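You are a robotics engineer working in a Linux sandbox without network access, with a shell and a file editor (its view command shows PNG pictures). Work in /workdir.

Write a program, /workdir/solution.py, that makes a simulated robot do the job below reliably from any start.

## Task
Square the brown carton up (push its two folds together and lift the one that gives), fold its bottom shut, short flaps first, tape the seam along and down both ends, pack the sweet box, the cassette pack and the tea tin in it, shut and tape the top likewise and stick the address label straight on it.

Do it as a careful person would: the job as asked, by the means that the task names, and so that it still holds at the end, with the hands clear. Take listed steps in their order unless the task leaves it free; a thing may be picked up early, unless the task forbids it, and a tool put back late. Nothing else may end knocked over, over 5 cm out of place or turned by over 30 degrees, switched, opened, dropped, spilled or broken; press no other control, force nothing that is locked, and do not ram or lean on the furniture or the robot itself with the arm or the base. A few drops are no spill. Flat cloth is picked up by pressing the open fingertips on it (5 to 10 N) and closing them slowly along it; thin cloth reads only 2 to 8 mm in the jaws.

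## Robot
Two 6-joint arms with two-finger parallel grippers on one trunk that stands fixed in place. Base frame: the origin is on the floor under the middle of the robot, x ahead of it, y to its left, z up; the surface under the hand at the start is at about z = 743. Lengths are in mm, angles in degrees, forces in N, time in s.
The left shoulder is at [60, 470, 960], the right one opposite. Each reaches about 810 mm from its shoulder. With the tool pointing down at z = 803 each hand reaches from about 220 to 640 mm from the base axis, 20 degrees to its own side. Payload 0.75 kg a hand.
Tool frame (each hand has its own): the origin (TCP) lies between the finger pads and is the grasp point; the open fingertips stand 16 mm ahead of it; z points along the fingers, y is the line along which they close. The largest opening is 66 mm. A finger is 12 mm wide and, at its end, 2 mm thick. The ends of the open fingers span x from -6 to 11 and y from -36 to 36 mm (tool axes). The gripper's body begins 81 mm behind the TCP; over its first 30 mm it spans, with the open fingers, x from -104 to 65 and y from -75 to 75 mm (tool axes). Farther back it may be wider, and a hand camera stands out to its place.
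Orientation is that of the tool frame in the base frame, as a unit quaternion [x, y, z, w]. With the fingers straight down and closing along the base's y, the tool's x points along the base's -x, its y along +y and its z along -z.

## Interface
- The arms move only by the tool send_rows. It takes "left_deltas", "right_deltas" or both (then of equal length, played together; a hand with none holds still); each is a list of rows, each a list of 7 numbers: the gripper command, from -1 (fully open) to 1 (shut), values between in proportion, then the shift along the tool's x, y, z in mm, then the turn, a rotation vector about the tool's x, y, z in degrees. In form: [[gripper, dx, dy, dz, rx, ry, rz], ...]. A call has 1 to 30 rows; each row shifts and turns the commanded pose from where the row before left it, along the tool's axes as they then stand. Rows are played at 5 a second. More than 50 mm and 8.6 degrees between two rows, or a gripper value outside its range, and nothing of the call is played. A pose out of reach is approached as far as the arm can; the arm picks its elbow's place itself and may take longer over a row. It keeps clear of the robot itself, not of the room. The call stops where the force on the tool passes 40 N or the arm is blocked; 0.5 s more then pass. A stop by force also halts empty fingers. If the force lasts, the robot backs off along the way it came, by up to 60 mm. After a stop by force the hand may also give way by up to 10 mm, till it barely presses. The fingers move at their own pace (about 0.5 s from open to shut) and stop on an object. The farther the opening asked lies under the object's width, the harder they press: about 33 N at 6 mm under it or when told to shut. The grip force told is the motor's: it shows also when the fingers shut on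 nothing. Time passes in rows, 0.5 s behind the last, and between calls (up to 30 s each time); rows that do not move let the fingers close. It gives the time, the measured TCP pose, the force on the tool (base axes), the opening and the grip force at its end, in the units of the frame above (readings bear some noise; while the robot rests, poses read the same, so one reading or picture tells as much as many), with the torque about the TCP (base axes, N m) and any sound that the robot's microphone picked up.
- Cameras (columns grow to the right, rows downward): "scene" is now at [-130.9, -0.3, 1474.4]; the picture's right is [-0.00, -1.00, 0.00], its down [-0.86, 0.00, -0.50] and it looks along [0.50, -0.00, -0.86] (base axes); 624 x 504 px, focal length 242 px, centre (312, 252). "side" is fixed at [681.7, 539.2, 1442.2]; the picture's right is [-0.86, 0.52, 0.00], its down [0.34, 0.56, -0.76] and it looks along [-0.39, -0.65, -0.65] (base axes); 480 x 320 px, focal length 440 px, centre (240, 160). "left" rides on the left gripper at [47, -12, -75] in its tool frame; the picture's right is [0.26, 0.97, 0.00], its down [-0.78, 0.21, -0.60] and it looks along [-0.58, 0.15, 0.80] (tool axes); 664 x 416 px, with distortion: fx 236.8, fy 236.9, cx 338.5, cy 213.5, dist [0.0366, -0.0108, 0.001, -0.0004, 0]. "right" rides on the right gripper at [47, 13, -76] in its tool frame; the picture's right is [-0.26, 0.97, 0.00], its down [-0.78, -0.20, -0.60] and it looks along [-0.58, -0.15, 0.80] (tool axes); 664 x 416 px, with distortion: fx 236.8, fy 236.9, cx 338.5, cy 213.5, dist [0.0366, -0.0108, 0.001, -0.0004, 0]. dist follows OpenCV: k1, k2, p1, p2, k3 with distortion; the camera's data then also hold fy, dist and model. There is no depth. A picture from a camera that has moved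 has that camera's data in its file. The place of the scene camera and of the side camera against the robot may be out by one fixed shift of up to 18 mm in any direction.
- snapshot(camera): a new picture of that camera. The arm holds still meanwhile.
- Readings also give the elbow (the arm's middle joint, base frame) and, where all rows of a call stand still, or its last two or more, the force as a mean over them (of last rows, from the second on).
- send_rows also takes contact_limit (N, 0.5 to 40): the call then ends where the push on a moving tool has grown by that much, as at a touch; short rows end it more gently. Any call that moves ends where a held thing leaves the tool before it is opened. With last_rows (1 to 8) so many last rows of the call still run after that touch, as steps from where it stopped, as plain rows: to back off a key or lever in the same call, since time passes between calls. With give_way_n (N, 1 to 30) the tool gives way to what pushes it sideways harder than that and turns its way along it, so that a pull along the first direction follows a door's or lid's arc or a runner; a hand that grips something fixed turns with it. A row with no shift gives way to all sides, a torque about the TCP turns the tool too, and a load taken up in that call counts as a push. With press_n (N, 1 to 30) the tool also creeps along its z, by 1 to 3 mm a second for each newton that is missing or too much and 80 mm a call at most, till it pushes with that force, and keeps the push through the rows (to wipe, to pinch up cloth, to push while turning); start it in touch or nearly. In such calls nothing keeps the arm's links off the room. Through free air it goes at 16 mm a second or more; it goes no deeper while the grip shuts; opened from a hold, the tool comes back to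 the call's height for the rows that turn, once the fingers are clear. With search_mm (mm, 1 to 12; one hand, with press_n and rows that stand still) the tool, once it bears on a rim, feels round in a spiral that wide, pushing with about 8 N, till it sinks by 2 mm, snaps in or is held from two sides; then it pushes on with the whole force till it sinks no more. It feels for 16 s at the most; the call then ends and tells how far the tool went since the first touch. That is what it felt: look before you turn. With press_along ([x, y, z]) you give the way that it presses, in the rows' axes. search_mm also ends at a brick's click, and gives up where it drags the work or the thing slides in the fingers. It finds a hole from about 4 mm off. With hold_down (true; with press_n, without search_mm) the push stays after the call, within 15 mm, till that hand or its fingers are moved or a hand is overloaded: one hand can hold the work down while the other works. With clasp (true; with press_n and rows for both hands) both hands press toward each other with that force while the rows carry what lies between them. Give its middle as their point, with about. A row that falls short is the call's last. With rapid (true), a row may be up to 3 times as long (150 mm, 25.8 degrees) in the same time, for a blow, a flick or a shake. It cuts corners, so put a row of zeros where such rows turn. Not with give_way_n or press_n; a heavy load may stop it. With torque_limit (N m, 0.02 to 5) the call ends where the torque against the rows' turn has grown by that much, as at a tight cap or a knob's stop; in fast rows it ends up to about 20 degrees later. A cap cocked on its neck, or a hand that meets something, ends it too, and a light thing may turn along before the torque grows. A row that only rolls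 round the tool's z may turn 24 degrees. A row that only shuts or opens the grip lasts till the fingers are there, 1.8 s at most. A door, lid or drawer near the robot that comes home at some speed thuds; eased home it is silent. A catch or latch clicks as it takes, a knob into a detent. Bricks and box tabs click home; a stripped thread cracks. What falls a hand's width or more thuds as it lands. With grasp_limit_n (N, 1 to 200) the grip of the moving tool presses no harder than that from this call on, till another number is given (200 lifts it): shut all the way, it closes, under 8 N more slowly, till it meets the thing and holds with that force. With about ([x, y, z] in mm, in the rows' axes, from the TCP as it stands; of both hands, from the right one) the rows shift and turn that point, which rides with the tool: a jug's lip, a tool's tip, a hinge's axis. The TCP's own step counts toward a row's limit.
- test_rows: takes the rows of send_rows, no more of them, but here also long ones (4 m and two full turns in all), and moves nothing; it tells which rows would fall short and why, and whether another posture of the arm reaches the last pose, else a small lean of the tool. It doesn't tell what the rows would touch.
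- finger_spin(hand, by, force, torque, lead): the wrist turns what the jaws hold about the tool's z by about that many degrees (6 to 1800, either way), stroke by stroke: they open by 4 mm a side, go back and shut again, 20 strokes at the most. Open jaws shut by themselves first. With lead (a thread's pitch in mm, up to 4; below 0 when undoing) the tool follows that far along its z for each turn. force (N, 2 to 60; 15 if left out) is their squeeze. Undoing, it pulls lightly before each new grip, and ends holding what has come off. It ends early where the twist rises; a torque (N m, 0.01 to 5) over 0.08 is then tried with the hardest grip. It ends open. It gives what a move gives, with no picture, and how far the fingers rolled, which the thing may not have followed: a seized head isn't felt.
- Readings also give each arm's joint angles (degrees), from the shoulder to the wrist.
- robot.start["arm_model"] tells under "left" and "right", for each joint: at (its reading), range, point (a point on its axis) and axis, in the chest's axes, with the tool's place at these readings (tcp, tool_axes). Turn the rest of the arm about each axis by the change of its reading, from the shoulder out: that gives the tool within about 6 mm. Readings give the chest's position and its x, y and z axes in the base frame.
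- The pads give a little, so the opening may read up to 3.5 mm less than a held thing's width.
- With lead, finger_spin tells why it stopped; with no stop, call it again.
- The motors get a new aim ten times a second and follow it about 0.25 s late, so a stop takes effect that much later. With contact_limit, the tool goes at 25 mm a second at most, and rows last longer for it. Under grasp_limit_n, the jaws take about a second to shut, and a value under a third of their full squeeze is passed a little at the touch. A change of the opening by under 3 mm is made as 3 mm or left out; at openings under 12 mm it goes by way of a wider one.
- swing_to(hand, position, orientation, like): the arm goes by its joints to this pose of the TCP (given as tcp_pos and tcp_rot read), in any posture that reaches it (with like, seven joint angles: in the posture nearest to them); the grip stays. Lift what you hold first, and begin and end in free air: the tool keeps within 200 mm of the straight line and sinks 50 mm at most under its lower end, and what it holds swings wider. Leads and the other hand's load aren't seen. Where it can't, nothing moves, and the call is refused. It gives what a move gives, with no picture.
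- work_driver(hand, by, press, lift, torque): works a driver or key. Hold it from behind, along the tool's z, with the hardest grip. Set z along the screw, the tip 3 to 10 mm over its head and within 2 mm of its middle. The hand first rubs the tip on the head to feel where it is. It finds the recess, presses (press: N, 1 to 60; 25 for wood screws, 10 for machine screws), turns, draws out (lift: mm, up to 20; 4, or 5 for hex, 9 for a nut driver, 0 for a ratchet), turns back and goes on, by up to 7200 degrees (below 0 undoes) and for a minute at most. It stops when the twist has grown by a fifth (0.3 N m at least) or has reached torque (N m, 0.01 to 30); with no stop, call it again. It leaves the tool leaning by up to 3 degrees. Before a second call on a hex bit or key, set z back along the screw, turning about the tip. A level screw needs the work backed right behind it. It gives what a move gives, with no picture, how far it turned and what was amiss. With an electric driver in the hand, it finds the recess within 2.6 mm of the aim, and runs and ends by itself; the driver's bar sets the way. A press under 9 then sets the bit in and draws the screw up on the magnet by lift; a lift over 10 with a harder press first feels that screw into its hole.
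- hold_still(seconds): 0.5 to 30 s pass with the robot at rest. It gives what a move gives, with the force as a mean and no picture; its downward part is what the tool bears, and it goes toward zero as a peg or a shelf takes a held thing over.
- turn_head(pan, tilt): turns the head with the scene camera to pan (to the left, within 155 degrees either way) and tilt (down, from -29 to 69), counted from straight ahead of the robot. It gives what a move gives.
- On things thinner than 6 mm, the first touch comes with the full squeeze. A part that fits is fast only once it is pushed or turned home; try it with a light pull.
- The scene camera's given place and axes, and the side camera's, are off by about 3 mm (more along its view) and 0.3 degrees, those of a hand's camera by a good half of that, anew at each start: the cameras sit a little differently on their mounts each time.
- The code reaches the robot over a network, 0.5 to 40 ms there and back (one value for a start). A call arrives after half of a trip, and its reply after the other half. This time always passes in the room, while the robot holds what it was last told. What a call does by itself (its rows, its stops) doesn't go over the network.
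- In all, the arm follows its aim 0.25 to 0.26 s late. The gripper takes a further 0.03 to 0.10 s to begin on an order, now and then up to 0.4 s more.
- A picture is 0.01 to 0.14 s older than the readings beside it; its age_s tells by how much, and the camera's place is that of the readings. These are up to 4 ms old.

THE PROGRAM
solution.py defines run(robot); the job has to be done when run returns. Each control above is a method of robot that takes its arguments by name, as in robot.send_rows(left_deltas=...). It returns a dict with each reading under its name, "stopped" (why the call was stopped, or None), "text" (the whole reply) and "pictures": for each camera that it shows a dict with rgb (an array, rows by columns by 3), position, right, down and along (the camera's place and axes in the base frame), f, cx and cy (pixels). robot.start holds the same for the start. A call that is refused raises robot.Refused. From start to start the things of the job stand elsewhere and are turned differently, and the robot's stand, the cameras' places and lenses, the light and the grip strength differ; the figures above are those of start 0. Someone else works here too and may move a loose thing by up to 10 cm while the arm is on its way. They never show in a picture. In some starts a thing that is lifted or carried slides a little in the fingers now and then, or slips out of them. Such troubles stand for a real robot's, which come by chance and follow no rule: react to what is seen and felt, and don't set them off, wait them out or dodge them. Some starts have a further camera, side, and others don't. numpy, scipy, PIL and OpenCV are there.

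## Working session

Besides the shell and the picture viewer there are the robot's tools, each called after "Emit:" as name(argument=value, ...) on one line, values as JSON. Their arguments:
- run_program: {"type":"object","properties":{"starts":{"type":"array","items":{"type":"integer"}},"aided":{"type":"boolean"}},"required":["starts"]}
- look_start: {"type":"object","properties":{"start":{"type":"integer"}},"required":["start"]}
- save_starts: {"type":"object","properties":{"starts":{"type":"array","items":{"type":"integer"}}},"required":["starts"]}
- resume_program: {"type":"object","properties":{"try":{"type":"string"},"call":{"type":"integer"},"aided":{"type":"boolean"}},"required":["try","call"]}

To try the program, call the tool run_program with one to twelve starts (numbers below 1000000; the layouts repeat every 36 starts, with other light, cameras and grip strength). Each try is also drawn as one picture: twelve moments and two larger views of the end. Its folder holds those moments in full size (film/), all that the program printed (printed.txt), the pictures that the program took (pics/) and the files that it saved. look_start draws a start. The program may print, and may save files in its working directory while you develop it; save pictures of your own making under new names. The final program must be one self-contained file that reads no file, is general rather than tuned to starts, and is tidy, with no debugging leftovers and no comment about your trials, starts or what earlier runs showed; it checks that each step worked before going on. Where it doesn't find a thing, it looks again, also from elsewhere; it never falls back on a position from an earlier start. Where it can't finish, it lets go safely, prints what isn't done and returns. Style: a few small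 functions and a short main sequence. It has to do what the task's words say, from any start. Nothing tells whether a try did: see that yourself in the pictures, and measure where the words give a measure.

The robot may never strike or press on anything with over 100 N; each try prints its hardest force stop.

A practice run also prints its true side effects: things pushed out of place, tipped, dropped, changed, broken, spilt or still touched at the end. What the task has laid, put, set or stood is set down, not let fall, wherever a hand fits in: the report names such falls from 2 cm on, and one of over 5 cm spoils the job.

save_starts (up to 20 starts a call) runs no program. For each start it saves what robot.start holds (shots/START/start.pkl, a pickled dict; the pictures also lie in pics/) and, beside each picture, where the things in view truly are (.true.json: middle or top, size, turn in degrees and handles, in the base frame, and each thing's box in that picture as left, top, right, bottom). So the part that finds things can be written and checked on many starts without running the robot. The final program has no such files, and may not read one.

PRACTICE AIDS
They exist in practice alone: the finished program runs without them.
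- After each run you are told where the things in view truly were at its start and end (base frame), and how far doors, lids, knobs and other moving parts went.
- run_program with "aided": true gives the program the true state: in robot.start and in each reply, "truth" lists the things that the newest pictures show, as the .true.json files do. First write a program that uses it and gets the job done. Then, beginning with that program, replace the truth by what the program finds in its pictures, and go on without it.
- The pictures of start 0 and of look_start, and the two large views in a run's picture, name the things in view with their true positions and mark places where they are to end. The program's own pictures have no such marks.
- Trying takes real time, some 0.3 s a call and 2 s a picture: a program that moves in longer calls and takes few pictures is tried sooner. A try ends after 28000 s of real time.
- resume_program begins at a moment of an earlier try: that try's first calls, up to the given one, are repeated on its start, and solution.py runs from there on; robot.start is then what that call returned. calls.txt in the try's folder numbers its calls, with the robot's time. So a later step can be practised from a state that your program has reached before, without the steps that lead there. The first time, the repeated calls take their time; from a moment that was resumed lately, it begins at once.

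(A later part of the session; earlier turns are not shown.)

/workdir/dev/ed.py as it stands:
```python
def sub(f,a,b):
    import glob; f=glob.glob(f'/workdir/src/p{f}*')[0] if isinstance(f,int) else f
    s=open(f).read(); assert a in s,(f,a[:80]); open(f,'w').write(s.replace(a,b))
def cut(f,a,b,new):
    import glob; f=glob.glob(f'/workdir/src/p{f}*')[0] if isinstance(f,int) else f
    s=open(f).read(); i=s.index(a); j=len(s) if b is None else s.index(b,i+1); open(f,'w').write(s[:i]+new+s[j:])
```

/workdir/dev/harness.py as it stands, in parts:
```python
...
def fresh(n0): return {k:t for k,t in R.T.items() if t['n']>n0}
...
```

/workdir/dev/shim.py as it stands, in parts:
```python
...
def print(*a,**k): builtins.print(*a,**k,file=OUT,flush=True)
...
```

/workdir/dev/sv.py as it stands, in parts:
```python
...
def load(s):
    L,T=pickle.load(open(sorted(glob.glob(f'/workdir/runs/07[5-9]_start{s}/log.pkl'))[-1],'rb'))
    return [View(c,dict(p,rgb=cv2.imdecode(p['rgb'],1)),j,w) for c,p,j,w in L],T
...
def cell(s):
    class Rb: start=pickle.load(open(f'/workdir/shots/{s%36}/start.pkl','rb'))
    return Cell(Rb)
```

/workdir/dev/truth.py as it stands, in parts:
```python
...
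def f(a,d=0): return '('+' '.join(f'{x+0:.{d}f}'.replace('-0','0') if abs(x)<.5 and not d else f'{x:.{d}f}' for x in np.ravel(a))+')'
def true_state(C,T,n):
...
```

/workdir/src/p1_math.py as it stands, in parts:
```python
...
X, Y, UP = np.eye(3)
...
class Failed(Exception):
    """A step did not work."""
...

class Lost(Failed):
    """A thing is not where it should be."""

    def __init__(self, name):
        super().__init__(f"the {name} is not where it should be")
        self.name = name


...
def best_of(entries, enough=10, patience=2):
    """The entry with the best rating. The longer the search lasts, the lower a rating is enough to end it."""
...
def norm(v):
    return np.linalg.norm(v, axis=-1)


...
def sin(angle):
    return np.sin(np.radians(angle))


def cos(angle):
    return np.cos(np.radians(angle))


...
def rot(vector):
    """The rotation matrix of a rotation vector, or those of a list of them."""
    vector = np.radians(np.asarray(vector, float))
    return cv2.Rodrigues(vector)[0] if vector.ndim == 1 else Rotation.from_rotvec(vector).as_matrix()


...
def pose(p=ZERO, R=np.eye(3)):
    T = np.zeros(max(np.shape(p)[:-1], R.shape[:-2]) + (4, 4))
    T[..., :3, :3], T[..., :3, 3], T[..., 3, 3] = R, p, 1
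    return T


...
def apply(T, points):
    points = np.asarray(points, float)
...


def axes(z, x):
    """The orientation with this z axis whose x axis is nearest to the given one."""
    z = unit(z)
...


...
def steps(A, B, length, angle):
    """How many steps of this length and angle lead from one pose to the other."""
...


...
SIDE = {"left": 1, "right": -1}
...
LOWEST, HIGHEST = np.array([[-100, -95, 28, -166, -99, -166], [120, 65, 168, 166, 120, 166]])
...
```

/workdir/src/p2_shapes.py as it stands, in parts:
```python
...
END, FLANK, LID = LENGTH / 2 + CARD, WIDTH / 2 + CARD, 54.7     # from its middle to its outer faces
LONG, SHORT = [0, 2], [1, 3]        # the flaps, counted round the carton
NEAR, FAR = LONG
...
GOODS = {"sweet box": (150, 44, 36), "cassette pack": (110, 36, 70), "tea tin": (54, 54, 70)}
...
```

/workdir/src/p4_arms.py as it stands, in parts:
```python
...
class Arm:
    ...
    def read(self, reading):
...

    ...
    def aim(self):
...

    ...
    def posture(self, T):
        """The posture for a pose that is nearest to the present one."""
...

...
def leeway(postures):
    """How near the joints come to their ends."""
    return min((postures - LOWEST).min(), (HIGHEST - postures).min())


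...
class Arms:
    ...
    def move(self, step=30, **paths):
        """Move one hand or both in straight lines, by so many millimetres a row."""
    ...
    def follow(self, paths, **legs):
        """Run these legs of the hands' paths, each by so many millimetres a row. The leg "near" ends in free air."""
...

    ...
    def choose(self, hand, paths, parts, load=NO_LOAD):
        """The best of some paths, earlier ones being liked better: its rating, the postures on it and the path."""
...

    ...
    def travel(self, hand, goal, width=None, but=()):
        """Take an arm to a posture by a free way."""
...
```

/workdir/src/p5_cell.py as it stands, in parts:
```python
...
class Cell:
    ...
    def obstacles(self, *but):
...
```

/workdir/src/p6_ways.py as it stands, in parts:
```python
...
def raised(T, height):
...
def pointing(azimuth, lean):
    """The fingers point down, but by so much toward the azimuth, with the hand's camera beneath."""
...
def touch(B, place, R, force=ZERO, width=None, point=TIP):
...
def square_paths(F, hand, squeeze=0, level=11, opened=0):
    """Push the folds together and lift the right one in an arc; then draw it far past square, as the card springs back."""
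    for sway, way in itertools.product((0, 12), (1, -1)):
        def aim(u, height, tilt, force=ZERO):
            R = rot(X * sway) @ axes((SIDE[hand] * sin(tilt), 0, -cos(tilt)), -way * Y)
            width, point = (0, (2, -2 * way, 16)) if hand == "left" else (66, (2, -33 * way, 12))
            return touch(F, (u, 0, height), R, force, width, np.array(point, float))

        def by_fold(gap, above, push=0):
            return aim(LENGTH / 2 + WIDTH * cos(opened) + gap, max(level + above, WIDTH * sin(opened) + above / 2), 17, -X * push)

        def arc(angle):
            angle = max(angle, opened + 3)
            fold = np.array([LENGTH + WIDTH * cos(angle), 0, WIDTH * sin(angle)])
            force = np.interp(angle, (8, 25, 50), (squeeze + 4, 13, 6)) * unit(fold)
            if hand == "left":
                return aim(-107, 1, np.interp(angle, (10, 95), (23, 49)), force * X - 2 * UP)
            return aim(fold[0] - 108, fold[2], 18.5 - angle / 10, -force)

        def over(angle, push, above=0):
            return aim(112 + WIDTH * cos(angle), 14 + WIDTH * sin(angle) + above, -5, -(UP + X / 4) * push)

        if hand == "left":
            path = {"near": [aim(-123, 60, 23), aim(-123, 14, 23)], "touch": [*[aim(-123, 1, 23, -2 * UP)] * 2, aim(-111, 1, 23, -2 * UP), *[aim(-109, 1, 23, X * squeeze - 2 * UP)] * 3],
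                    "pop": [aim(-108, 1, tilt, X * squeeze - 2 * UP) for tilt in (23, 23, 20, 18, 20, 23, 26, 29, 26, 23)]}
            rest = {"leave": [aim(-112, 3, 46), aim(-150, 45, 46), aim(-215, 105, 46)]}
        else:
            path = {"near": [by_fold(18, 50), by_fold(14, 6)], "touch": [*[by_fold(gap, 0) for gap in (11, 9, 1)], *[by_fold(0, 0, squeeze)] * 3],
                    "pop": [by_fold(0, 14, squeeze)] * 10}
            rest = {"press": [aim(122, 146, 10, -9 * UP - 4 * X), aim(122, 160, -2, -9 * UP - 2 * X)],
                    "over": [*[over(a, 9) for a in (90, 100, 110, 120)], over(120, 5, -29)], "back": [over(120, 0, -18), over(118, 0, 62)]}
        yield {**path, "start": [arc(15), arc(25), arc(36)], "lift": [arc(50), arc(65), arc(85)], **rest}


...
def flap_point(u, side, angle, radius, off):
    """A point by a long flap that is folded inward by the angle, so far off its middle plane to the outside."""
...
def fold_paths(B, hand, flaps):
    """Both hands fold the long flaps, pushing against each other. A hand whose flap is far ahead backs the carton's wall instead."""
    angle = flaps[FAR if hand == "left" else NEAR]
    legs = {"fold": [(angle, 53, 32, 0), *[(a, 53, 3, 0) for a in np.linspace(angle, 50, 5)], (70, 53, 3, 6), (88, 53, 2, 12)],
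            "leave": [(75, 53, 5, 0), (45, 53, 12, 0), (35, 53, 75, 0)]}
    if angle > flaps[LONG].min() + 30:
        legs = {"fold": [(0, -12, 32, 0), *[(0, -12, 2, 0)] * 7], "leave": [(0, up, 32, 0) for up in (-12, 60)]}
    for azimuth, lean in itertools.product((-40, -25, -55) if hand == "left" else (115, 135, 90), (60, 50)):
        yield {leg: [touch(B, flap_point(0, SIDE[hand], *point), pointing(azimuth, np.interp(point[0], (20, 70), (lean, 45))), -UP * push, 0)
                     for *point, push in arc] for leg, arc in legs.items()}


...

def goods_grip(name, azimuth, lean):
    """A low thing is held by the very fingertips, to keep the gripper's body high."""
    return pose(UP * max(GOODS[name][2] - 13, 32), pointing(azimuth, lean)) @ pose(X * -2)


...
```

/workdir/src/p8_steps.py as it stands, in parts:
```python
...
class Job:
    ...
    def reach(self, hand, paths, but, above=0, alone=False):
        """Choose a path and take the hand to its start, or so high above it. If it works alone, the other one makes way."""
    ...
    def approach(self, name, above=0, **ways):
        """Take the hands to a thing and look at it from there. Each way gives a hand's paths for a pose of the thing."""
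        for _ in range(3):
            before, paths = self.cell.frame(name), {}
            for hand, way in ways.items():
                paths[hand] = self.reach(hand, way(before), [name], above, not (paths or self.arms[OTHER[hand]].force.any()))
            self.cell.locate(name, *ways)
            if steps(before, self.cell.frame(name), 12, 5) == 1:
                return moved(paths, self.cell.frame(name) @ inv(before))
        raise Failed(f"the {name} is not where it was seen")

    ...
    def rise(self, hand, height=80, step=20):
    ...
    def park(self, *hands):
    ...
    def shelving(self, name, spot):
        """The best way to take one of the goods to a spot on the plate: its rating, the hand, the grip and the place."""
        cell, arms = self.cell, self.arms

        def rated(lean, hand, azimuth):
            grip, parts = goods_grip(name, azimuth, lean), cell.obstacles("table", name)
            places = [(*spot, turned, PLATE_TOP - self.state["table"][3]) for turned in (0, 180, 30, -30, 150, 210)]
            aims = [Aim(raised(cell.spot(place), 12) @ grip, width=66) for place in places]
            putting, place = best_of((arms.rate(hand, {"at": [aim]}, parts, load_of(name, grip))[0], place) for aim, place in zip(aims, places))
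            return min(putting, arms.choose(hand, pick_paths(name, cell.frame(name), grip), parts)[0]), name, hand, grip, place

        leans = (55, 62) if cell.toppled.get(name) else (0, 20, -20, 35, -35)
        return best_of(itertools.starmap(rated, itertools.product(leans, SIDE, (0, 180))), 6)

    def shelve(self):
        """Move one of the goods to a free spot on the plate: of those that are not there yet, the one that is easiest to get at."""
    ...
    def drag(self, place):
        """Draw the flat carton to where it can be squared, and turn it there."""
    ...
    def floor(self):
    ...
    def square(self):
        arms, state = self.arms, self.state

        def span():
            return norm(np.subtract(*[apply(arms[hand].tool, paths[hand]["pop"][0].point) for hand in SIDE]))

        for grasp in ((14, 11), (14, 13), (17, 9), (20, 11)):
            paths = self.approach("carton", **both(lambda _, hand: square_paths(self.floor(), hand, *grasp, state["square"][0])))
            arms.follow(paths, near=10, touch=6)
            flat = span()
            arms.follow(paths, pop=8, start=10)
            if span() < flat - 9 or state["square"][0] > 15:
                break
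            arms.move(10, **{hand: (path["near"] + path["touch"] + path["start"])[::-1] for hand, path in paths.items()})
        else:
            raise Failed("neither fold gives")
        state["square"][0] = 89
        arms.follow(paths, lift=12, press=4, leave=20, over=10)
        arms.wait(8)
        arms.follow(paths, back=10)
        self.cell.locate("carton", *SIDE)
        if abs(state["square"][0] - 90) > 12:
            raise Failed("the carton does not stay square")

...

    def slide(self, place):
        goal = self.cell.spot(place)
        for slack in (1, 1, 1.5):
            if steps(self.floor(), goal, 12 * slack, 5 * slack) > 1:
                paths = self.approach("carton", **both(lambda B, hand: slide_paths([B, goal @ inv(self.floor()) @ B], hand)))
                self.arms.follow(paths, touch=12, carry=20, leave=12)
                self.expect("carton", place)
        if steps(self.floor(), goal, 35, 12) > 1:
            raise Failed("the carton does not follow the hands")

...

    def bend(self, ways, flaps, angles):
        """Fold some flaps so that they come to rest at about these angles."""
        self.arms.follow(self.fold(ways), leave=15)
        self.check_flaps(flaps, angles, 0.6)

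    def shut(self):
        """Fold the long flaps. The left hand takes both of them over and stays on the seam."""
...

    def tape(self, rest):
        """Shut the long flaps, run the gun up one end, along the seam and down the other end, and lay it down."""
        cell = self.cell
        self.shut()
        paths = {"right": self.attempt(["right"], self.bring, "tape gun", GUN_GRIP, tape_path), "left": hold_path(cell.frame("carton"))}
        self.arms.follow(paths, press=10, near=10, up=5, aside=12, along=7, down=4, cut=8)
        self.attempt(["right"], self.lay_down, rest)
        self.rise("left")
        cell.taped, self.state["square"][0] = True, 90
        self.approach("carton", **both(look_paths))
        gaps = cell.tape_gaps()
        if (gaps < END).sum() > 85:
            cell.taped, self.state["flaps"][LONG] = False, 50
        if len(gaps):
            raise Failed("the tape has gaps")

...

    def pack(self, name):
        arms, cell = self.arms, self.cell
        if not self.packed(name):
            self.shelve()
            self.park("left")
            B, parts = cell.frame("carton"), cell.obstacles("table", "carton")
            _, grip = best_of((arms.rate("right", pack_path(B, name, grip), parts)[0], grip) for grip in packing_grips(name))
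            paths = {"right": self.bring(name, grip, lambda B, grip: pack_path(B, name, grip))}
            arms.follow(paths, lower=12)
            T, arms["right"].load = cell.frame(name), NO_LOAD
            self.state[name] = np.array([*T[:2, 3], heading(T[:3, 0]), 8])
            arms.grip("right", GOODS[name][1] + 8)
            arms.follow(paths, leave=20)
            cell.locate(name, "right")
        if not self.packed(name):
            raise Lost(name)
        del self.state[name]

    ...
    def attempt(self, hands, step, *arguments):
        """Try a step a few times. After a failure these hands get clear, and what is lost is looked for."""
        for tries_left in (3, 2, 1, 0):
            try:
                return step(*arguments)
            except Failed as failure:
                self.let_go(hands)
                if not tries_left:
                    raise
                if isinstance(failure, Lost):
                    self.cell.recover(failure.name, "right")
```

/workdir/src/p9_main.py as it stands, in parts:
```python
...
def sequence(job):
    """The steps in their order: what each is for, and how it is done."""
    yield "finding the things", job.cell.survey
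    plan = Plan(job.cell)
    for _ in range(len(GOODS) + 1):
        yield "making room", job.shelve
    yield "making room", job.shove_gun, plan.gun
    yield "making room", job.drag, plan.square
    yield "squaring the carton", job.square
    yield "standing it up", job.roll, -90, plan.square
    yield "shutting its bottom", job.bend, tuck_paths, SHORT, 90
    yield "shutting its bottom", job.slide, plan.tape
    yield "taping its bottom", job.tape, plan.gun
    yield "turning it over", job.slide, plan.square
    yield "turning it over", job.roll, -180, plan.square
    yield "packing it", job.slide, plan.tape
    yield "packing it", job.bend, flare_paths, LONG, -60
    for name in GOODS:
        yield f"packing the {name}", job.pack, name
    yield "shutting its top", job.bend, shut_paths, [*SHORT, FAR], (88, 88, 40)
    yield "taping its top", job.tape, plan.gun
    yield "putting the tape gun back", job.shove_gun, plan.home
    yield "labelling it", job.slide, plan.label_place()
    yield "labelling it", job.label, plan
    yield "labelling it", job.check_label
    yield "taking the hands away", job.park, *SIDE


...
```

Emit:
resume_program(try="094_start12", call=139, aided=true)

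```text
start 12: the program ran to its end; ended at 743 s after 268 calls; force stops 6, the hardest at 59 N; side effects: pc tea is still touched; pc sweet is still touched; pc tapes is still touched; picture: runs/104_start12/film.png
truly, at the start (base frame, mm): brown carton middle [492.0, -234.0, 738.0], turned -96.0 degrees; sweet box middle [455.0, 33.0, 754.0], turned 91.0 degrees; brown carton inside top [445.0, -229.0, 815.0], turned -96.0 degrees; cassette pack middle [317.0, 76.0, 771.0], turned 38.0 degrees; tea tin middle [453.0, 212.0, 771.0], turned 169.0 degrees; address label middle [543.0, 39.0, 811.0], turned -96.0 degrees; brown carton left bottom flap middle [409.0, -189.0, 744.0], turned to 0.0 degrees (shut 90.0, open 0.0); brown carton front bottom flap middle [401.0, -224.0, 738.0], turned to 0.0 degrees (shut 90.0, open 0.0); brown carton left wall middle [496.0, -199.0, 744.0], turned to 2.0 degrees (shut 90.0, open 0.0); brown carton back bottom flap middle [385.0, -373.0, 747.0], turned to 0.0 degrees (shut 90.0, open 0.0); brown carton back wall middle [476.0, -383.0, 747.0], turned to 178.0 degrees (shut 90.0, open 0.0); label feeder middle [581.0, 34.0, 774.0], turned -96.0 degrees; brown carton left top flap middle [583.0, -208.0, 744.0], turned to 0.0 degrees (shut 90.0, open 0.0); brown carton front top flap middle [583.0, -244.0, 738.0], turned to 0.0 degrees (shut 90.0, open 0.0); brown carton back top flap middle [567.0, -393.0, 747.0], turned to 0.0 degrees (shut 90.0, open 0.0); brown carton leaflet middle [745.0, -317.0, 869.0], turned -97.0 degrees
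truly, at the end (base frame, mm): brown carton middle [336.0, -125.0, 738.0], turned -93.0 degrees; sweet box middle [-50.0, -3.0, 851.0], turned 180.0 degrees; brown carton inside top [289.0, -122.0, 815.0], turned -93.0 degrees; cassette pack middle [60.0, -85.0, 868.0], turned -180.0 degrees; tea tin middle [52.0, 76.0, 868.0], turned 169.0 degrees; address label middle [508.0, 48.0, 784.0], turned -77.0 degrees; brown carton right wall middle [327.0, -310.0, 740.0], turned to 2.0 degrees (shut 90.0, open 0.0); brown carton left wall middle [338.0, -89.0, 744.0], turned to 2.0 degrees (shut 90.0, open 0.0); brown carton back wall middle [329.0, -274.0, 747.0], turned to 178.0 degrees (shut 90.0, open 0.0); brown carton right top flap middle [414.0, -314.0, 740.0], turned to -0.0 degrees (shut 90.0, open 0.0); brown carton left top flap middle [425.0, -94.0, 744.0], turned to 0.0 degrees (shut 90.0, open 0.0); brown carton right bottom flap middle [240.0, -305.0, 740.0], turned to 0.0 degrees (shut 90.0, open 0.0); brown carton left bottom flap middle [250.0, -85.0, 744.0], turned to 0.0 degrees (shut 90.0, open 0.0); brown carton back top flap middle [420.0, -279.0, 747.0], turned to 0.0 degrees (shut 90.0, open 0.0); brown carton back bottom flap middle [238.0, -270.0, 747.0], turned to 0.0 degrees (shut 90.0, open 0.0); brown carton front top flap middle [427.0, -129.0, 738.0], turned to 0.0 degrees (shut 90.0, open 0.0)
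truly, parts that move: brown carton left bottom flap turns from 90 (shut) to 0 (open) degrees: 0 at the start, 0 to 0 on the way, 0 at the end; brown carton front bottom flap turns from 90 (shut) to 0 (open) degrees: 0 at the start, 0 to 0.1 on the way, 0.1 at the end; brown carton left wall turns from 90 (shut) to 0 (open) degrees: 2 at the start, 2 to 3.1 on the way, 2 at the end; brown carton back bottom flap turns from 90 (shut) to 0 (open) degrees: 0 at the start, 0 to 0 on the way, 0 at the end; brown carton back wall turns from 90 (shut) to 0 (open) degrees: 178 at the start, 176.9 to 178 on the way, 178 at the end; brown carton left top flap turns from 90 (shut) to 0 (open) degrees: 0 at the start, 0 to 0 on the way, 0 at the end; brown carton front top flap turns from 90 (shut) to 0 (open) degrees: 0 at the start, 0 to 0 on the way, 0 at the end; brown carton back top flap turns from 90 (shut) to 0 (open) degrees: 0 at the start, 0 to 0 on the way, 0 at the end
```

```bash
cd /workdir && W=300 ./outs
```

```text
== 104_start12
7:square@140 
 a push (334 -125 740) 3.1 (-6 36 2) (3 1 7) | out (333 -122 738) 2.0 (3 -5 -2) (1 -2 2) | 
 a push (334 -123 738) 2.4 (-6 34 2) (3 2 4) | out (334 -119 738) 2.0 (4 -6 -1) (1 -3 3) | 
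 a push (335 -119 738) 2.0 (-5 34 2) (4 1 5) | out (335 -117 738) 2.0 (4 -8 -1) (1 -4 3) | 
 a push (336 -131 738) 2.1 (-4 33 4) (3 1 4) | out (337 -127 738) 2.0 (4 -8 0) (0 -4 4) | 
 a push (339 -127 738) 2.0 (-4 35 3) (3 1 5) | out (340 -124 738) 2.0 (4 -7 0) (1 -4 4) | 
 a push (342 -124 738) 2.0 (-3 36 4) (5 1 4) | out (343 -121 738) 2.0 (5 -7 0) (1 -4 3) | 
 c    !! 130 stopped in row 7 (left hand): the force on the tool passed its limit at 40 N (the rea [2.3, -3.2, 4.1] [3.1, 0.7, -0.4]
push (332 -126 738) 2.0 (2 -3 4) (1 12 2) | out (332 -115 738) 2.0 (3 -5 -3) (2 1 10) | [141 refused it found no way there; nothing moved] 
 c    !! 162 stopped in row 7 (left hand): the force on the tool passed its limit at 40 N (the rea [3.8, -3.6, 5.6] [0.5, 0.9, -0.4]
push (332 -130 738) 2.0 (4 -4 6) (1 12 2) | out (332 -122 738) 2.0 (5 -5 -3) (3 -4 11) | 
 c    !! 178 stopped in row 7 (left hand): the force on the tool passed its limit at 53 N (the rea [1.3, -2.5, 6.2] [1.2, 0.7, -1.0]
push (332 -122 738) 2.0 (1 -2 6) (-2 12 2) | out (332 -113 738) 2.0 (4 -6 -2) (3 0 7) | [189 refused it found no way there; nothing moved] 
 c    !! 210 stopped in row 7 (left hand): the force on the tool passed its limit at 59 N (the rea [3.0, -3.7, 0.3] [2.0, 0.5, -0.4]
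push (334 -128 738) 2.0 (3 -4 0) (0 11 3) | out (333 -118 738) 2.0 (5 -5 -3) (2 -2 8) | 
 c    !! 226 stopped in row 6 (left hand): the force on the tool passed its limit at 40 N (the rea [1.8, -1.4, -0.4] [-0.1, 0.4, -1.1]
push (333 -118 738) 2.0 (2 -1 0) (-2 16 3) | out (335 -110 738) 2.0 (3 -5 -3) (1 -4 3) | [237 refused it found no way there; nothing moved] 
 c    !! 258 stopped in row 7 (left hand): the force on the tool passed its limit at 40 N (the rea [0.3, -2.4, -1.0] [0.1, 0.5, 0.7]
push (334 -132 738) 2.0 (0 -2 -1) (2 12 3) | out (336 -125 738) 2.0 (5 -5 -3) (3 -3 9) | cpu 114 t 742.7
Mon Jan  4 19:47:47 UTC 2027
```

```bash
cd /workdir; cat > /tmp/x.py <<'E'

def variant(P,F,v,t,z):
    def mod(a):
        p=apply(a.T,a.point)+UP*z; R1=a.T[:3,:3]; pt=a.point
        if v=='a': R1=max((R1@rot(UP*s) for s in(90,-90)),key=lambda R:R[:,0]@F[:3,0]); pt=np.array([7.,0,16])
        R1=rot(F[:3,1]*(23-t))@R1
        return a._replace(T=pose(p-R1@pt,R1),point=pt)
    P['left']={l:[mod(a) for a in w] for l,w in P['left'].items()}
def square(J):
    A=J.arms; C=J.cell
    def see(tag):
        n0=R.n; R.snapshot(camera='scene'); T=fresh(n0); t=T.get('brown carton',{}); C.state.update(true_state(C,T,'carton'))
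        if tag: print(T.get('left wall',{}).get('now'),f(R.last['left_wrist_force'][1]),f((A['left'].tool-A['left'].aim)[2,3]),f(t.get('centre',[0,0,0])[2]),end=' | ')
        return C.state['carton'].copy()
    for v,t,z in [*itertools.product('a',(15,23,31,7),(0,-3,3)),*itertools.product('b',(23,15,31),(0,-3,3))]:
        see(0); F=J.floor(); P={h:A.choose(h,square_paths(F,h,14,11,2),C.obstacles('table','carton'))[2] for h in SIDE}; variant(P,F,v,t,z)
        for h in SIDE: A.travel(h,A[h].posture(P[h]['near'][0].T),P[h]['near'][0].width); P[h]['start']=P[h]['start'][:1]
        print('\n',v,t,z,f(C.state['square'],1),end=' ')
        try: A.follow(P,near=10,touch=6,pop=8); see(1); A.follow(P,start=10)
        except Failed as e: pass
        c=see(1)
        A.move(10,**{h:(p['touch'][:1]+p['touch'][2:4])[::-1] for h,p in P.items()}); A.move(10,**{h:p['near'][::-1] for h,p in P.items()}); d=see(0)
        if R.T['brown carton']['centre'][2]>750: print('STUCK'); J.rise('left',250); J.park('left'); see(0)
        J.drag(PLAN.square)
Job.square=square
E
./mk TRUTH=2 X=/tmp/x.py DOG=1800 CK=runs/094_start12/ck7.pkl STOP=8 MAXF=0
```

```text
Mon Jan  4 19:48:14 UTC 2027
resume at call 139
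```

Emit:
resume_program(try="094_start12", call=139, aided=true)

```text
start 12: the program ran to its end; ended at 709 s after 305 calls; force stops 0; side effects: pc tea is still touched; pc sweet is still touched; pc tapes is still touched; picture: runs/105_start12/film.png
truly, at the start (base frame, mm): brown carton middle [492.0, -234.0, 738.0], turned -96.0 degrees; sweet box middle [455.0, 33.0, 754.0], turned 91.0 degrees; brown carton inside top [445.0, -229.0, 815.0], turned -96.0 degrees; cassette pack middle [317.0, 76.0, 771.0], turned 38.0 degrees; tea tin middle [453.0, 212.0, 771.0], turned 169.0 degrees; address label middle [543.0, 39.0, 811.0], turned -96.0 degrees; brown carton left bottom flap middle [409.0, -189.0, 744.0], turned to 0.0 degrees (shut 90.0, open 0.0); brown carton front bottom flap middle [401.0, -224.0, 738.0], turned to 0.0 degrees (shut 90.0, open 0.0); brown carton left wall middle [496.0, -199.0, 744.0], turned to 2.0 degrees (shut 90.0, open 0.0); brown carton back bottom flap middle [385.0, -373.0, 747.0], turned to 0.0 degrees (shut 90.0, open 0.0); brown carton back wall middle [476.0, -383.0, 747.0], turned to 178.0 degrees (shut 90.0, open 0.0); label feeder middle [581.0, 34.0, 774.0], turned -96.0 degrees; brown carton left top flap middle [583.0, -208.0, 744.0], turned to 0.0 degrees (shut 90.0, open 0.0); brown carton front top flap middle [583.0, -244.0, 738.0], turned to 0.0 degrees (shut 90.0, open 0.0); brown carton back top flap middle [567.0, -393.0, 747.0], turned to 0.0 degrees (shut 90.0, open 0.0); brown carton leaflet middle [745.0, -317.0, 869.0], turned -97.0 degrees
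truly, at the end (base frame, mm): brown carton middle [334.0, -129.0, 738.0], turned -92.0 degrees; sweet box middle [-50.0, -3.0, 851.0], turned 180.0 degrees; brown carton inside top [287.0, -127.0, 815.0], turned -92.0 degrees; cassette pack middle [60.0, -85.0, 868.0], turned -180.0 degrees; tea tin middle [52.0, 76.0, 868.0], turned 169.0 degrees; address label middle [508.0, 48.0, 784.0], turned -77.0 degrees; brown carton left wall middle [335.0, -93.0, 744.0], turned to 2.0 degrees (shut 90.0, open 0.0); brown carton back wall middle [330.0, -278.0, 747.0], turned to 178.0 degrees (shut 90.0, open 0.0); brown carton right bottom flap middle [241.0, -311.0, 741.0], turned to 0.2 degrees (shut 90.0, open 0.0); brown carton left top flap middle [422.0, -96.0, 744.0], turned to -0.0 degrees (shut 90.0, open 0.0); brown carton left bottom flap middle [248.0, -91.0, 744.0], turned to -0.0 degrees (shut 90.0, open 0.0); brown carton back top flap middle [421.0, -281.0, 747.0], turned to 0.3 degrees (shut 90.0, open 0.0); brown carton back bottom flap middle [238.0, -276.0, 747.0], turned to -0.2 degrees (shut 90.0, open 0.0); brown carton front top flap middle [425.0, -131.0, 738.0], turned to 0.3 degrees (shut 90.0, open 0.0); brown carton front bottom flap middle [243.0, -126.0, 738.0], turned to 0.2 degrees (shut 90.0, open 0.0); red tape gun middle [418.0, -588.0, 765.0], turned -6.0 degrees
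truly, parts that move: brown carton left bottom flap turns from 90 (shut) to 0 (open) degrees: 0 at the start, 0 to 0 on the way, -0 at the end; brown carton front bottom flap turns from 90 (shut) to 0 (open) degrees: 0 at the start, 0 to 0.2 on the way, 0.2 at the end; brown carton left wall turns from 90 (shut) to 0 (open) degrees: 2 at the start, 2 to 13 on the way, 2 at the end; brown carton back bottom flap turns from 90 (shut) to 0 (open) degrees: 0 at the start, -0.2 to 0.1 on the way, -0.2 at the end; brown carton back wall turns from 90 (shut) to 0 (open) degrees: 178 at the start, 167 to 178 on the way, 178 at the end; brown carton left top flap turns from 90 (shut) to 0 (open) degrees: 0 at the start, 0 to 0.1 on the way, -0 at the end; brown carton front top flap turns from 90 (shut) to 0 (open) degrees: 0 at the start, 0 to 0.3 on the way, 0.3 at the end; brown carton back top flap turns from 90 (shut) to 0 (open) degrees: 0 at the start, 0 to 0.3 on the way, 0.3 at the end
```

```bash
cd /workdir && W=200 ./outs
```

```text
== 105_start12
7:square@140 
 a 15 0 (2.0) 6.9 (26) (4) (738) | 12.1 (16) (2) (738) | 
 a 15 -3 (2.0) 7.2 (24) (5) (738) | 12.2 (16) (5) (738) | 
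 a 15 3 (2.0) 6.8 (24) (0) (738) | 11.9 (14) (0) (738) | 
 a 23 0 (2.0) 7.1 (25) (3) (738) | 12.4 (19) (3) (738) | 
 a 23 -3 (2.0) 6.9 (29) (6) (738) | 12.2 (21) (7) (739) | 
 a 23 3 (2.0) 8.0 (22) (0) (738) | 12.9 (18) (1) (738) | 
 a 31 0 (2.0) 2.1 (28) (5) (741) | 2.1 (26) (5) (745) | 
 a 31 -3 (2.0) 7.6 (22) (7) (739) | 13.0 (23) (8) (739) | 
 a 31 3 (2.0) 2.0 (4) (10) (738) | 2.0 (-3) (11) (738) | 
 a 7 0 (2.0) 2.0 (27) (4) (742) | 2.0 (14) (3) (746) | 
 a 7 -3 (2.0) 2.1 (26) (6) (741) | 2.1 (13) (6) (745) | 
 a 7 3 (2.0) 2.0 (25) (0) (742) | 2.1 (14) (0) (745) | 
 b 23 0 (2.0) 2.0 (24) (2) (742) | 2.0 (16) (3) (745) | 
 b 23 -3 (2.0) 2.0 (28) (5) (742) | 2.0 (18) (6) (745) | 
 b 23 3 (2.0) 2.0 (22) (0) (741) | 2.0 (15) (0) (745) | 
 b 15 0 (2.0) 2.0 (26) (2) (741) | 2.1 (15) (2) (745) | 
 b 15 -3 (2.0) 2.1 (24) (6) (741) | 2.1 (16) (6) (745) | 
 b 15 3 (2.0) 2.0 (23) (2) (742) | 2.0 (14) (2) (745) | 
 b 31 0 (2.0) 2.0 (24) (3) (741) | 2.0 (20) (3) (745) | 
 b 31 -3 (2.0) 2.0 (25) (7) (742) | 2.0 (22) (6) (746) | STUCK
[273 thud] 
 b 31 3 (2.0) 7.2 (22) (1) (738) | 11.8 (20) (1) (738) | cpu 30 t 708.6
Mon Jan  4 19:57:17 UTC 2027
```

```bash
cd /workdir && cp -r src bak/src105 && cat dev/ed.py && cat > /tmp/e.py <<'E'
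exec(open('/workdir/dev/ed.py').read())
sub(6,'''    """Push the folds together and lift the right one in an arc; then draw it far past square, as the card springs back."""
''','''    """Push the folds together and lift the right one in an arc; then draw it far past square, as the card springs back.

    While the push is hard, the left fingers stand edgewise, so that they do not wedge in between the layers."""
''')
sub(6,'''            R = rot(X * sway) @ axes((SIDE[hand] * sin(tilt), 0, -cos(tilt)), -way * Y)
            width, point = (0, (2, -2 * way, 16)) if hand == "left" else (66, (2, -33 * way, 12))
''','''            spin = np.interp(tilt, (26, 38), (90, 0)) * (hand == "left")
            R = rot(X * sway) @ axes((SIDE[hand] * sin(tilt), 0, -cos(tilt)), (sin(spin), -way * cos(spin), 0))
            width, point = (0, (2 + 5 * sin(spin), -2 * way * cos(spin), 16)) if hand == "left" else (66, (2, -33 * way, 12))
''')
sub(6,'np.interp(angle, (10, 95), (23, 49))','np.interp(angle, (10, 95), (20, 49))')
sub(6,'''            path = {"near": [aim(-123, 60, 23), aim(-123, 14, 23)], "touch": [*[aim(-123, 1, 23, -2 * UP)] * 2, aim(-111, 1, 23, -2 * UP), *[aim(-109, 1, 23, X * squeeze - 2 * UP)] * 3],
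                    "pop": [aim(-108, 1, tilt, X * squeeze - 2 * UP) for tilt in (23, 23, 20, 18, 20, 23, 26, 29, 26, 23)]}
''','''            path = {"near": [aim(-123, 60, 20), aim(-123, 14, 20)],
                    "touch": [aim(u, 1, 20, X * squeeze * (u > -110) - 2 * UP) for u in (-123, -123, -111, -109, -109, -109)],
                    "pop": [aim(-108, 1, tilt, X * squeeze - 2 * UP) for tilt in (20, 20, 18, 16, 18, 20, 23, 25, 23, 20)]}
''')
E
python3 /tmp/e.py; cat > /tmp/x.py <<'E'

_sq=Job.square
def square(J):
    A=J.arms; C=J.cell
    def see(tag):
        n0=R.n; R.snapshot(camera='scene'); T=fresh(n0); t=T.get('brown carton',{}); C.state.update(true_state(C,T,'carton'))
        if tag: print(T.get('left wall',{}).get('now'),f(R.last['left_wrist_force'][1]),*[f((A[h].tool-A[h].aim)[2,3]) for h in SIDE],f(norm(np.subtract(*[apply(A[h].tool,P[h]["pop"][0].point) for h in SIDE]))),end=' | ')
    for sq,lv,z in [*itertools.product([14],(7,9,11,13,15),(0,2)),(8,11,0),(8,13,0),(14,12,4),(14,12,-4)]:
        see(0); F=J.floor(); P={h:A.choose(h,square_paths(raised(F,z*(h=='left')),h,sq,lv,2),C.obstacles('table','carton'))[2] for h in SIDE}
        for h in SIDE: A.travel(h,A[h].posture(P[h]['near'][0].T),P[h]['near'][0].width)
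        print('\n',sq,lv,z,end=' ')
        try: A.follow(P,near=10,touch=6); see(1); A.follow(P,pop=8)
        except Failed as e: pass
        see(1)
        A.move(10,**{h:(p['near']+p['touch'][:1]+p['touch'][2:4])[::-1] for h,p in P.items()}); see(0)
        J.drag(PLAN.square)
    _sq(J)
Job.square=square
E
./mk TRUTH=2 X=/tmp/x.py DOG=1800 CK=runs/094_start12/ck7.pkl STOP=8 MAXF=0 VERB=1
```

```text
def sub(f,a,b):
    import glob; f=glob.glob(f'/workdir/src/p{f}*')[0] if isinstance(f,int) else f
    s=open(f).read(); assert a in s,(f,a[:80]); open(f,'w').write(s.replace(a,b))
def cut(f,a,b,new):
    import glob; f=glob.glob(f'/workdir/src/p{f}*')[0] if isinstance(f,int) else f
    s=open(f).read(); i=s.index(a); j=len(s) if b is None else s.index(b,i+1); open(f,'w').write(s[:i]+new+s[j:])
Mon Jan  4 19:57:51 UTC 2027
resume at call 139
```

Emit:
resume_program(try="094_start12", call=139, aided=true)

```text
start 12: the program ran to its end; ended at 588 s after 195 calls; force stops 0; side effects: pc tea is still touched; pc sweet is still touched; pc tapes is still touched; picture: runs/106_start12/film.png
truly, at the start (base frame, mm): brown carton middle [492.0, -234.0, 738.0], turned -96.0 degrees; sweet box middle [455.0, 33.0, 754.0], turned 91.0 degrees; brown carton inside top [445.0, -229.0, 815.0], turned -96.0 degrees; cassette pack middle [317.0, 76.0, 771.0], turned 38.0 degrees; tea tin middle [453.0, 212.0, 771.0], turned 169.0 degrees; address label middle [543.0, 39.0, 811.0], turned -96.0 degrees; brown carton left bottom flap middle [409.0, -189.0, 744.0], turned to 0.0 degrees (shut 90.0, open 0.0); brown carton front bottom flap middle [401.0, -224.0, 738.0], turned to 0.0 degrees (shut 90.0, open 0.0); brown carton left wall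 middle [496.0, -199.0, 744.0], turned to 2.0 degrees (shut 90.0, open 0.0); brown carton back bottom flap middle [385.0, -373.0, 747.0], turned to 0.0 degrees (shut 90.0, open 0.0); brown carton back wall middle [476.0, -383.0, 747.0], turned to 178.0 degrees (shut 90.0, open 0.0); label feeder middle [581.0, 34.0, 774.0], turned -96.0 degrees; brown carton left top flap middle [583.0, -208.0, 744.0], turned to 0.0 degrees (shut 90.0, open 0.0); brown carton front top flap middle [583.0, -244.0, 738.0], turned to 0.0 degrees (shut 90.0, open 0.0); brown carton back top flap middle [567.0, -393.0, 747.0], turned to 0.0 degrees (shut 90.0, open 0.0); brown carton leaflet middle [745.0, -317.0, 869.0], turned -97.0 degrees
truly, at the end (base frame, mm): brown carton middle [328.0, -158.0, 738.0], turned -90.0 degrees; sweet box middle [-50.0, -3.0, 851.0], turned 180.0 degrees; cassette pack middle [60.0, -85.0, 868.0], turned -180.0 degrees; tea tin middle [52.0, 76.0, 868.0], turned 169.0 degrees; address label middle [508.0, 48.0, 784.0], turned -77.0 degrees; brown carton back wall middle [328.0, -154.0, 891.0], turned to 88.5 degrees (shut 90.0, open 0.0); brown carton back top flap middle [419.0, -153.0, 891.0], turned to 0.0 degrees (shut 90.0, open 0.0); brown carton back bottom flap middle [236.0, -155.0, 891.0], turned to 0.0 degrees (shut 90.0, open 0.0); brown carton left wall middle [327.0, -44.0, 815.0], turned to 91.5 degrees (shut 90.0, open 0.0); brown carton left top flap middle [414.0, -44.0, 815.0], turned to 0.0 degrees (shut 90.0, open 0.0); brown carton right wall middle [329.0, -268.0, 815.0], turned to 91.5 degrees (shut 90.0, open 0.0); brown carton right top flap middle [416.0, -267.0, 815.0], turned to -0.0 degrees (shut 90.0, open 0.0); brown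 carton right bottom flap middle [241.0, -269.0, 815.0], turned to 0.0 degrees (shut 90.0, open 0.0); brown carton front bottom flap middle [236.0, -159.0, 738.0], turned to 0.1 degrees (shut 90.0, open 0.0); label feeder middle [581.0, 34.0, 774.0], turned -96.0 degrees
truly, parts that move: brown carton left bottom flap turns from 90 (shut) to 0 (open) degrees: 0 at the start, 0 to 0 on the way, 0 at the end; brown carton front bottom flap turns from 90 (shut) to 0 (open) degrees: 0 at the start, 0 to 0.1 on the way, 0.1 at the end; brown carton left wall turns from 90 (shut) to 0 (open) degrees: 2 at the start, 2 to 135 on the way, 91.5 at the end; brown carton back bottom flap turns from 90 (shut) to 0 (open) degrees: 0 at the start, 0 to 0 on the way, 0 at the end; brown carton back wall turns from 90 (shut) to 0 (open) degrees: 178 at the start, 45 to 178 on the way, 88.5 at the end; brown carton left top flap turns from 90 (shut) to 0 (open) degrees: 0 at the start, 0 to 0 on the way, 0 at the end; brown carton front top flap turns from 90 (shut) to 0 (open) degrees: 0 at the start, 0 to 0.1 on the way, 0.1 at the end; brown carton back top flap turns from 90 (shut) to 0 (open) degrees: 0 at the start, 0 to 0 on the way, 0 at the end
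```

```bash
cd /workdir && W=200 ./outs
```

```text
== 106_start12
7:square@140 
 14 7 0 2.0 (28) (3) (4) (372) | 6.9 (26) (3) (1) (372) | 
 14 7 2 2.0 (22) (2) (2) (373) | 2.0 (23) (2) (0) (373) | 
 14 9 0 2.0 (24) (3) (0) (373) | 2.0 (25) (3) (-1) (373) | 
 14 9 2 2.0 (20) (1) (1) (372) | 6.7 (23) (0) (-1) (373) | 
 14 11 0 2.0 (22) (3) (0) (373) | 6.8 (25) (2) (-2) (373) | 
 14 11 2 2.0 (23) (1) (0) (372) | 7.0 (23) (0) (-1) (373) |   o1 carto (2) (0 0 0 0) (339 -134 -85) 
  o2 carto (2) (0 0 0 0) (336 -132 -88) 

 14 13 0 2.0 (27) (3) (-1) (373) | 6.9 (24) (3) (-2) (372) | 
 14 13 2 2.0 (21) (1) (-1) (372) | 6.8 (23) (2) (-2) (372) | 
 14 15 0 2.0 (25) (4) (0) (372) | 7.1 (24) (3) (0) (371) | 
 14 15 2 2.1 (24) (2) (0) (372) | 7.0 (22) (2) (-1) (372) | 
 8 11 0 2.0 (19) (3) (-1) (373) | 2.0 (20) (3) (-2) (372) |   o3 carto (2) (0 0 0 0) (343 -137 -86) 
  o4 carto (2) (0 0 0 0) (331 -131 -92) 

 8 13 0 2.0 (23) (0) (0) (375) | 7.0 (17) (0) (0) (375) | 
 14 12 4 2.0 (24) (-2) (1) (375) | 6.9 (24) (-2) (0) (375) | 
 14 12 -4 2.0 (28) (4) (0) (375) | 6.7 (28) (4) (-1) (375) |   o5 carto (2) (0 0 0 0) (335 -133 -92) 
[o6 cart moved 27]   o6 carto (92) (0 0 0 0) (328 -158 -90) 
cpu 29 t 587.9
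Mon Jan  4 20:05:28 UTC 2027
```

```bash
cd /workdir && cat > dev/t_drift.py <<'E'
# t_drift.py runglob : carton's true place at the end of each step, against the plan
exec(open('/workdir/dev/sv.py').read())
for d in sorted(glob.glob(f'/workdir/runs/{sys.argv[1]}*')):
    cks=glob.glob(d+'/ck9.pkl')
    if not cks: continue
    P=pickle.load(open(cks[0],'rb'))['plan']; last={}
    for p in sorted(glob.glob(d+'/obs*.pkl')):
        o=pickle.load(open(p,'rb'))
        if o['kind']=='locate' and o['name']=='carton' and 'carton' in o['true']: last[o['step']]=o['true']['carton'][:3]
    print(d.split('start')[-1],*[f'{k}{f(v-(P["square"] if k in(7,8,9,12,13) else P["tape"]))}' for k,v in last.items() if k in(8,9,10,11,13,14,15,18,19,20)])
E
python3 dev/t_drift.py 09[034]
```

```text
0 8(6 -2 -1) 9(60 -33 50) 10(12 -1 -1) 11(-62 25 -48) 13(56 -30 49) 14(2 -0 -2) 15(2 -0 -2) 18(-22 19 26)
11 8(2 -2 3) 9(59 -103 49) 10(4 2 -3) 11(-55 105 -50) 13(56 -103 51) 14(0 1 0) 15(-0 1 0) 18(-23 26 30)
17 8(7 5 2) 9(36 -0 42) 10(7 9 -5) 11(-33 6 -43) 13(34 -10 38) 14(-0 -5 -4) 15(-0 -5 -4) 18(-19 -27 -4) 19(-18 -25 -3)
7 8(-3 6 2) 9(28 20 50) 10(-4 -4 -1) 11(-26 -19 -50) 13(32 14 46) 14(1 -5 -4) 15(1 -5 -4) 18(-10 -18 -2) 19(-10 -18 -3)
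8 8(-2 2 3) 9(36 -26 47) 10(12 8 -2) 11(-32 31 -49) 13(30 -32 48) 14(-3 -4 -1) 15(-3 -4 -1) 18(-19 -8 -3) 19(-16 -8 -2)
0 8(-0 -65 -7) 9(-4 -65 -9)
15 8(0 2 -0) 9(46 5 45)
24 8(3 6 1) 9(57 33 51) 10(7 16 -2) 11(-56 -16 -50) 13(60 17 47) 14(3 -3 -2) 15(3 -3 -2) 18(-9 -15 -3) 19(-9 -15 -3)
0 8(-0 -5 1) 9(0 -3 1) 10(4 -2 2) 11(23 -4 -1) 13(4 -1 0) 14(4 -3 -1) 15(5 -2 -2) 18(3 -3 -1) 19(-2 -14 -1) 20(4 -15 0)
1 8(2 -2 1) 9(2 -3 -0) 10(4 1 -0) 11(18 2 -1) 13(3 1 -0) 14(3 -0 -2) 15(-1 -0 -2) 18(-3 -0 -0) 19(-6 -10 -1) 20(-7 -10 -1)
15 8(-2 3 1) 9(0 3 1) 10(3 -0 1) 11(12 0 -3) 13(-5 1 -1) 14(-2 -2 -1) 15(-0 -2 -2) 18(-2 -2 -0) 19(-28 -10 -6) 20(-59 30 -23)
2 8(4 4 -1) 9(4 5 -2) 10(7 5 -0) 11(-122 273 -24)
3 8(-2 -4 3) 9(2 -3 3) 10(5 -2 1) 11(16 0 -3) 13(0 1 -1) 14(-0 -0 -4) 15(-1 0 -3) 18(-4 -2 -1) 19(-21 -20 -9) 20(-21 -20 -9)
31 8(-2 -1 -0) 9(-3 -1 -0) 10(-2 -0 -1) 11(10 -3 -0) 13(-1 2 1) 14(2 -2 -2) 15(2 -1 -2) 18(-0 -3 -1) 19(-6 -13 -2) 20(-5 -12 -2)
4 8(-6 -2 1) 9(-7 5 3) 10(-2 -2 -1) 11(18 4 -3)
5 8(1 2 1) 9(4 6 1) 10(-4 1 -0) 11(-0 2 -2) 13(-6 2 2) 14(2 -6 -2) 15(2 -4 -2) 18(-4 -6 0) 19(-8 -16 -1) 20(-6 -14 -1)
6 8(2 1 3) 9(0 5 2) 10(6 6 -0) 11(-136 247 -40)
9 8(-6 0 5) 9(-3 2 4) 10(-1 -1 1)
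```

```bash
cd /workdir && cat > /tmp/e.py <<'E'
exec(open('/workdir/dev/ed.py').read())
sub(8,'((14, 11), (14, 13), (17, 9), (20, 11))','((14, 13), (14, 15), (17, 11), (17, 14))')
sub(1,'''class Lost(Failed):''','''class Flawed(Failed):
    """A step is not done well, but the job can go on."""


class Lost(Failed):''')
sub(6,'''def goods_grip(name, azimuth, lean):
    """A low thing is held by the very fingertips, to keep the gripper's body high."""
    return pose(UP * max(GOODS[name][2] - 13, 32), pointing(azimuth, lean)) @ pose(X * -2)
''','''def goods_grip(name, azimuth, lean, off_centre=0):
    """A low thing is held by the very fingertips, to keep the gripper's body high."""
    length, width, height = GOODS[name]
    return pose((off_centre * (width - length) * cos(azimuth), 0, max(height - 15, 32)), pointing(azimuth, lean)) @ pose(X * -2)
''')
sub(8,'''        def rated(lean, hand, azimuth):
            grip, parts = goods_grip(name, azimuth, lean), cell.obstacles("table", name)''','''        def rated(hold, hand, azimuth):
            grip, parts = goods_grip(name, azimuth, *hold), cell.obstacles("table", name)''')
sub(8,'''        leans = (55, 62) if cell.toppled.get(name) else (0, 20, -20, 35, -35)
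        return best_of(itertools.starmap(rated, itertools.product(leans, SIDE, (0, 180))), 6)''','''        holds = [[55], [62]] if cell.toppled.get(name) else [[0], [20], [-20], [35], [-35], [38, 0.2], [-30, -0.2]]
        return best_of(itertools.starmap(rated, itertools.product(holds, SIDE, (0, 180))), 6)''')
sub(6,'''    for azimuth, lean in itertools.product((-40, -25, -55) if hand == "left" else (115, 135, 90), (60, 50)):
        yield {leg: [touch(B, flap_point(0, SIDE[hand], *point), pointing(azimuth, np.interp(point[0], (20, 70), (lean, 45))), -UP * push, 0)''','''    for leans, azimuth in itertools.product([(60, 45), (50, 45), (60, 53)], (-40, -25, -55) if hand == "left" else (115, 135, 90)):
        yield {leg: [touch(B, flap_point(0, SIDE[hand], *point), pointing(azimuth, np.interp(point[0], (20, 70), leans)), -UP * push, 0)''')
sub(4,'''    """How near the joints come to their ends."""
    return min((postures - LOWEST).min(), (HIGHEST - postures).min())''','''    """How near the joints come to their ends. The last degrees of a stretching elbow add little reach."""
    return min(((postures - LOWEST) / (1, 1, 2, 1, 1, 1)).min(), (HIGHEST - postures).min())''')
sub(8,'''        for slack in (1, 1, 1.5):
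            if steps(self.floor(), goal, 12 * slack, 5 * slack) > 1:''','''        for _ in range(3):
            if steps(self.floor(), goal, 17, 6) > 1:''')
sub(8,'''    def slide(self, place):
''','''    def slide(self, place):
        """Take the standing carton to a place, unless it is there."""
''')
sub(8,'''    def bend(self, ways, flaps, angles):
        """Fold some flaps so that they come to rest at about these angles."""
''','''    def bend(self, place, ways, flaps, angles):
        """Fold some flaps so that they come to rest at about these angles."""
        self.slide(place)
''')
sub(8,'''    def tape(self, rest):''','''    def tape(self, place, rest):''')
sub(8,'''        cell = self.cell
        self.shut()''','''        cell, self.state["flaps"][LONG] = self.cell, np.minimum(self.state["flaps"][LONG], 48)
        self.slide(place)
        self.shut()''')
sub(8,'''        if (gaps < END).sum() > 85:
            cell.taped, self.state["flaps"][LONG] = False, 50
        if len(gaps):
            raise Failed("the tape has gaps")''','''        cell.taped = (gaps < END).sum() < 85
        if len(gaps):
            raise Flawed("the tape has gaps") if cell.taped else Failed("the tape does not stick")''')
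sub(8,'''    def pack(self, name):''','''    def pack(self, place, name):''')
sub(8,'''            self.shelve()
            self.park("left")''','''            self.shelve()
            self.slide(place)
            self.park("left")''')
cut(9,'''    yield "shutting its bottom", job.bend''','''    yield "putting the tape gun back"''','''    yield "shutting its bottom", job.bend, plan.square, tuck_paths, SHORT, 90
    yield "taping its bottom", job.tape, plan.tape, plan.gun
    yield "turning it over", job.slide, plan.square
    yield "turning it over", job.roll, -180, plan.square
    yield "spreading its flaps", job.bend, plan.tape, flare_paths, LONG, -60
    for name in GOODS:
        yield f"packing the {name}", job.pack, plan.tape, name
    yield "shutting its top", job.bend, plan.tape, shut_paths, [*SHORT, FAR], (88, 88, 40)
    yield "taping its top", job.tape, plan.tape, plan.gun
''')
sub(9,'''        except Failed as failure:''','''        except Flawed as flaw:
            print(f"Not done well: {purpose} ({flaw}).")
        except Failed as failure:''')
sub('/workdir/dev/t_drift.py','(7,8,9,12,13)','(7,8,9,11,12)'); sub('/workdir/dev/t_drift.py','(8,9,10,11,13,14,15,18,19,20)','(8,10,12,13,16,17,18)')
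E
python3 /tmp/e.py; FRESH=1 ./dall
```

```text
0 ok (5 2 4) 18
1 ok (11 5 8) lab(0 -50 0) 18
2 ok (11 6 8) 9
3 ok (11 -2 -2) bend/l:-1 31
4 ok (11 7 3) 16
5 ok (11 7 6) 9
6 ok (10 5 6) 11
7 ok (10 7 7) 9
8 ok (6 7 6) lab(0 -50 0) 16
9 ok (11 -4 -2) 23
11 ok (11 4 8) 10
12 ok (8 7 6) shelve/r:-1 10
13 ok (6 7 8) 9
14 ok (11 4 6) 9
15 ok (11 0 -6) bend/l:-6 29
16 ok (6 7 8) 9
17 ok (11 6 7) 9
18 ok (4 5 8) 12
19 ok (11 7 8) 9
20 ok (7 6 8) 9
21 ok (11 -9 -2) bend/l:-2 bend/l:-1 24
22 ok (3 7 2) 9
23 ok (11 6 6) shelve/r:-3 10
24 ok (10 7 7) 9
25 ok (3 7 8) 13
26 ok (11 6 5) lab(0 -25 0) 17
27 ok (11 2 7) lab(0 -50 0) 16
28 ok (11 7 7) 10
29 ok (11 7 8) 9
30 ok (11 7 7) 9
31 ok (11 2 -2) 26
32 ok (11 2 8) 8
33 ok (11 6 8) 10
34 ok (11 5 5) lab(0 -25 0) 17
35 ok (6 6 8) 10
```

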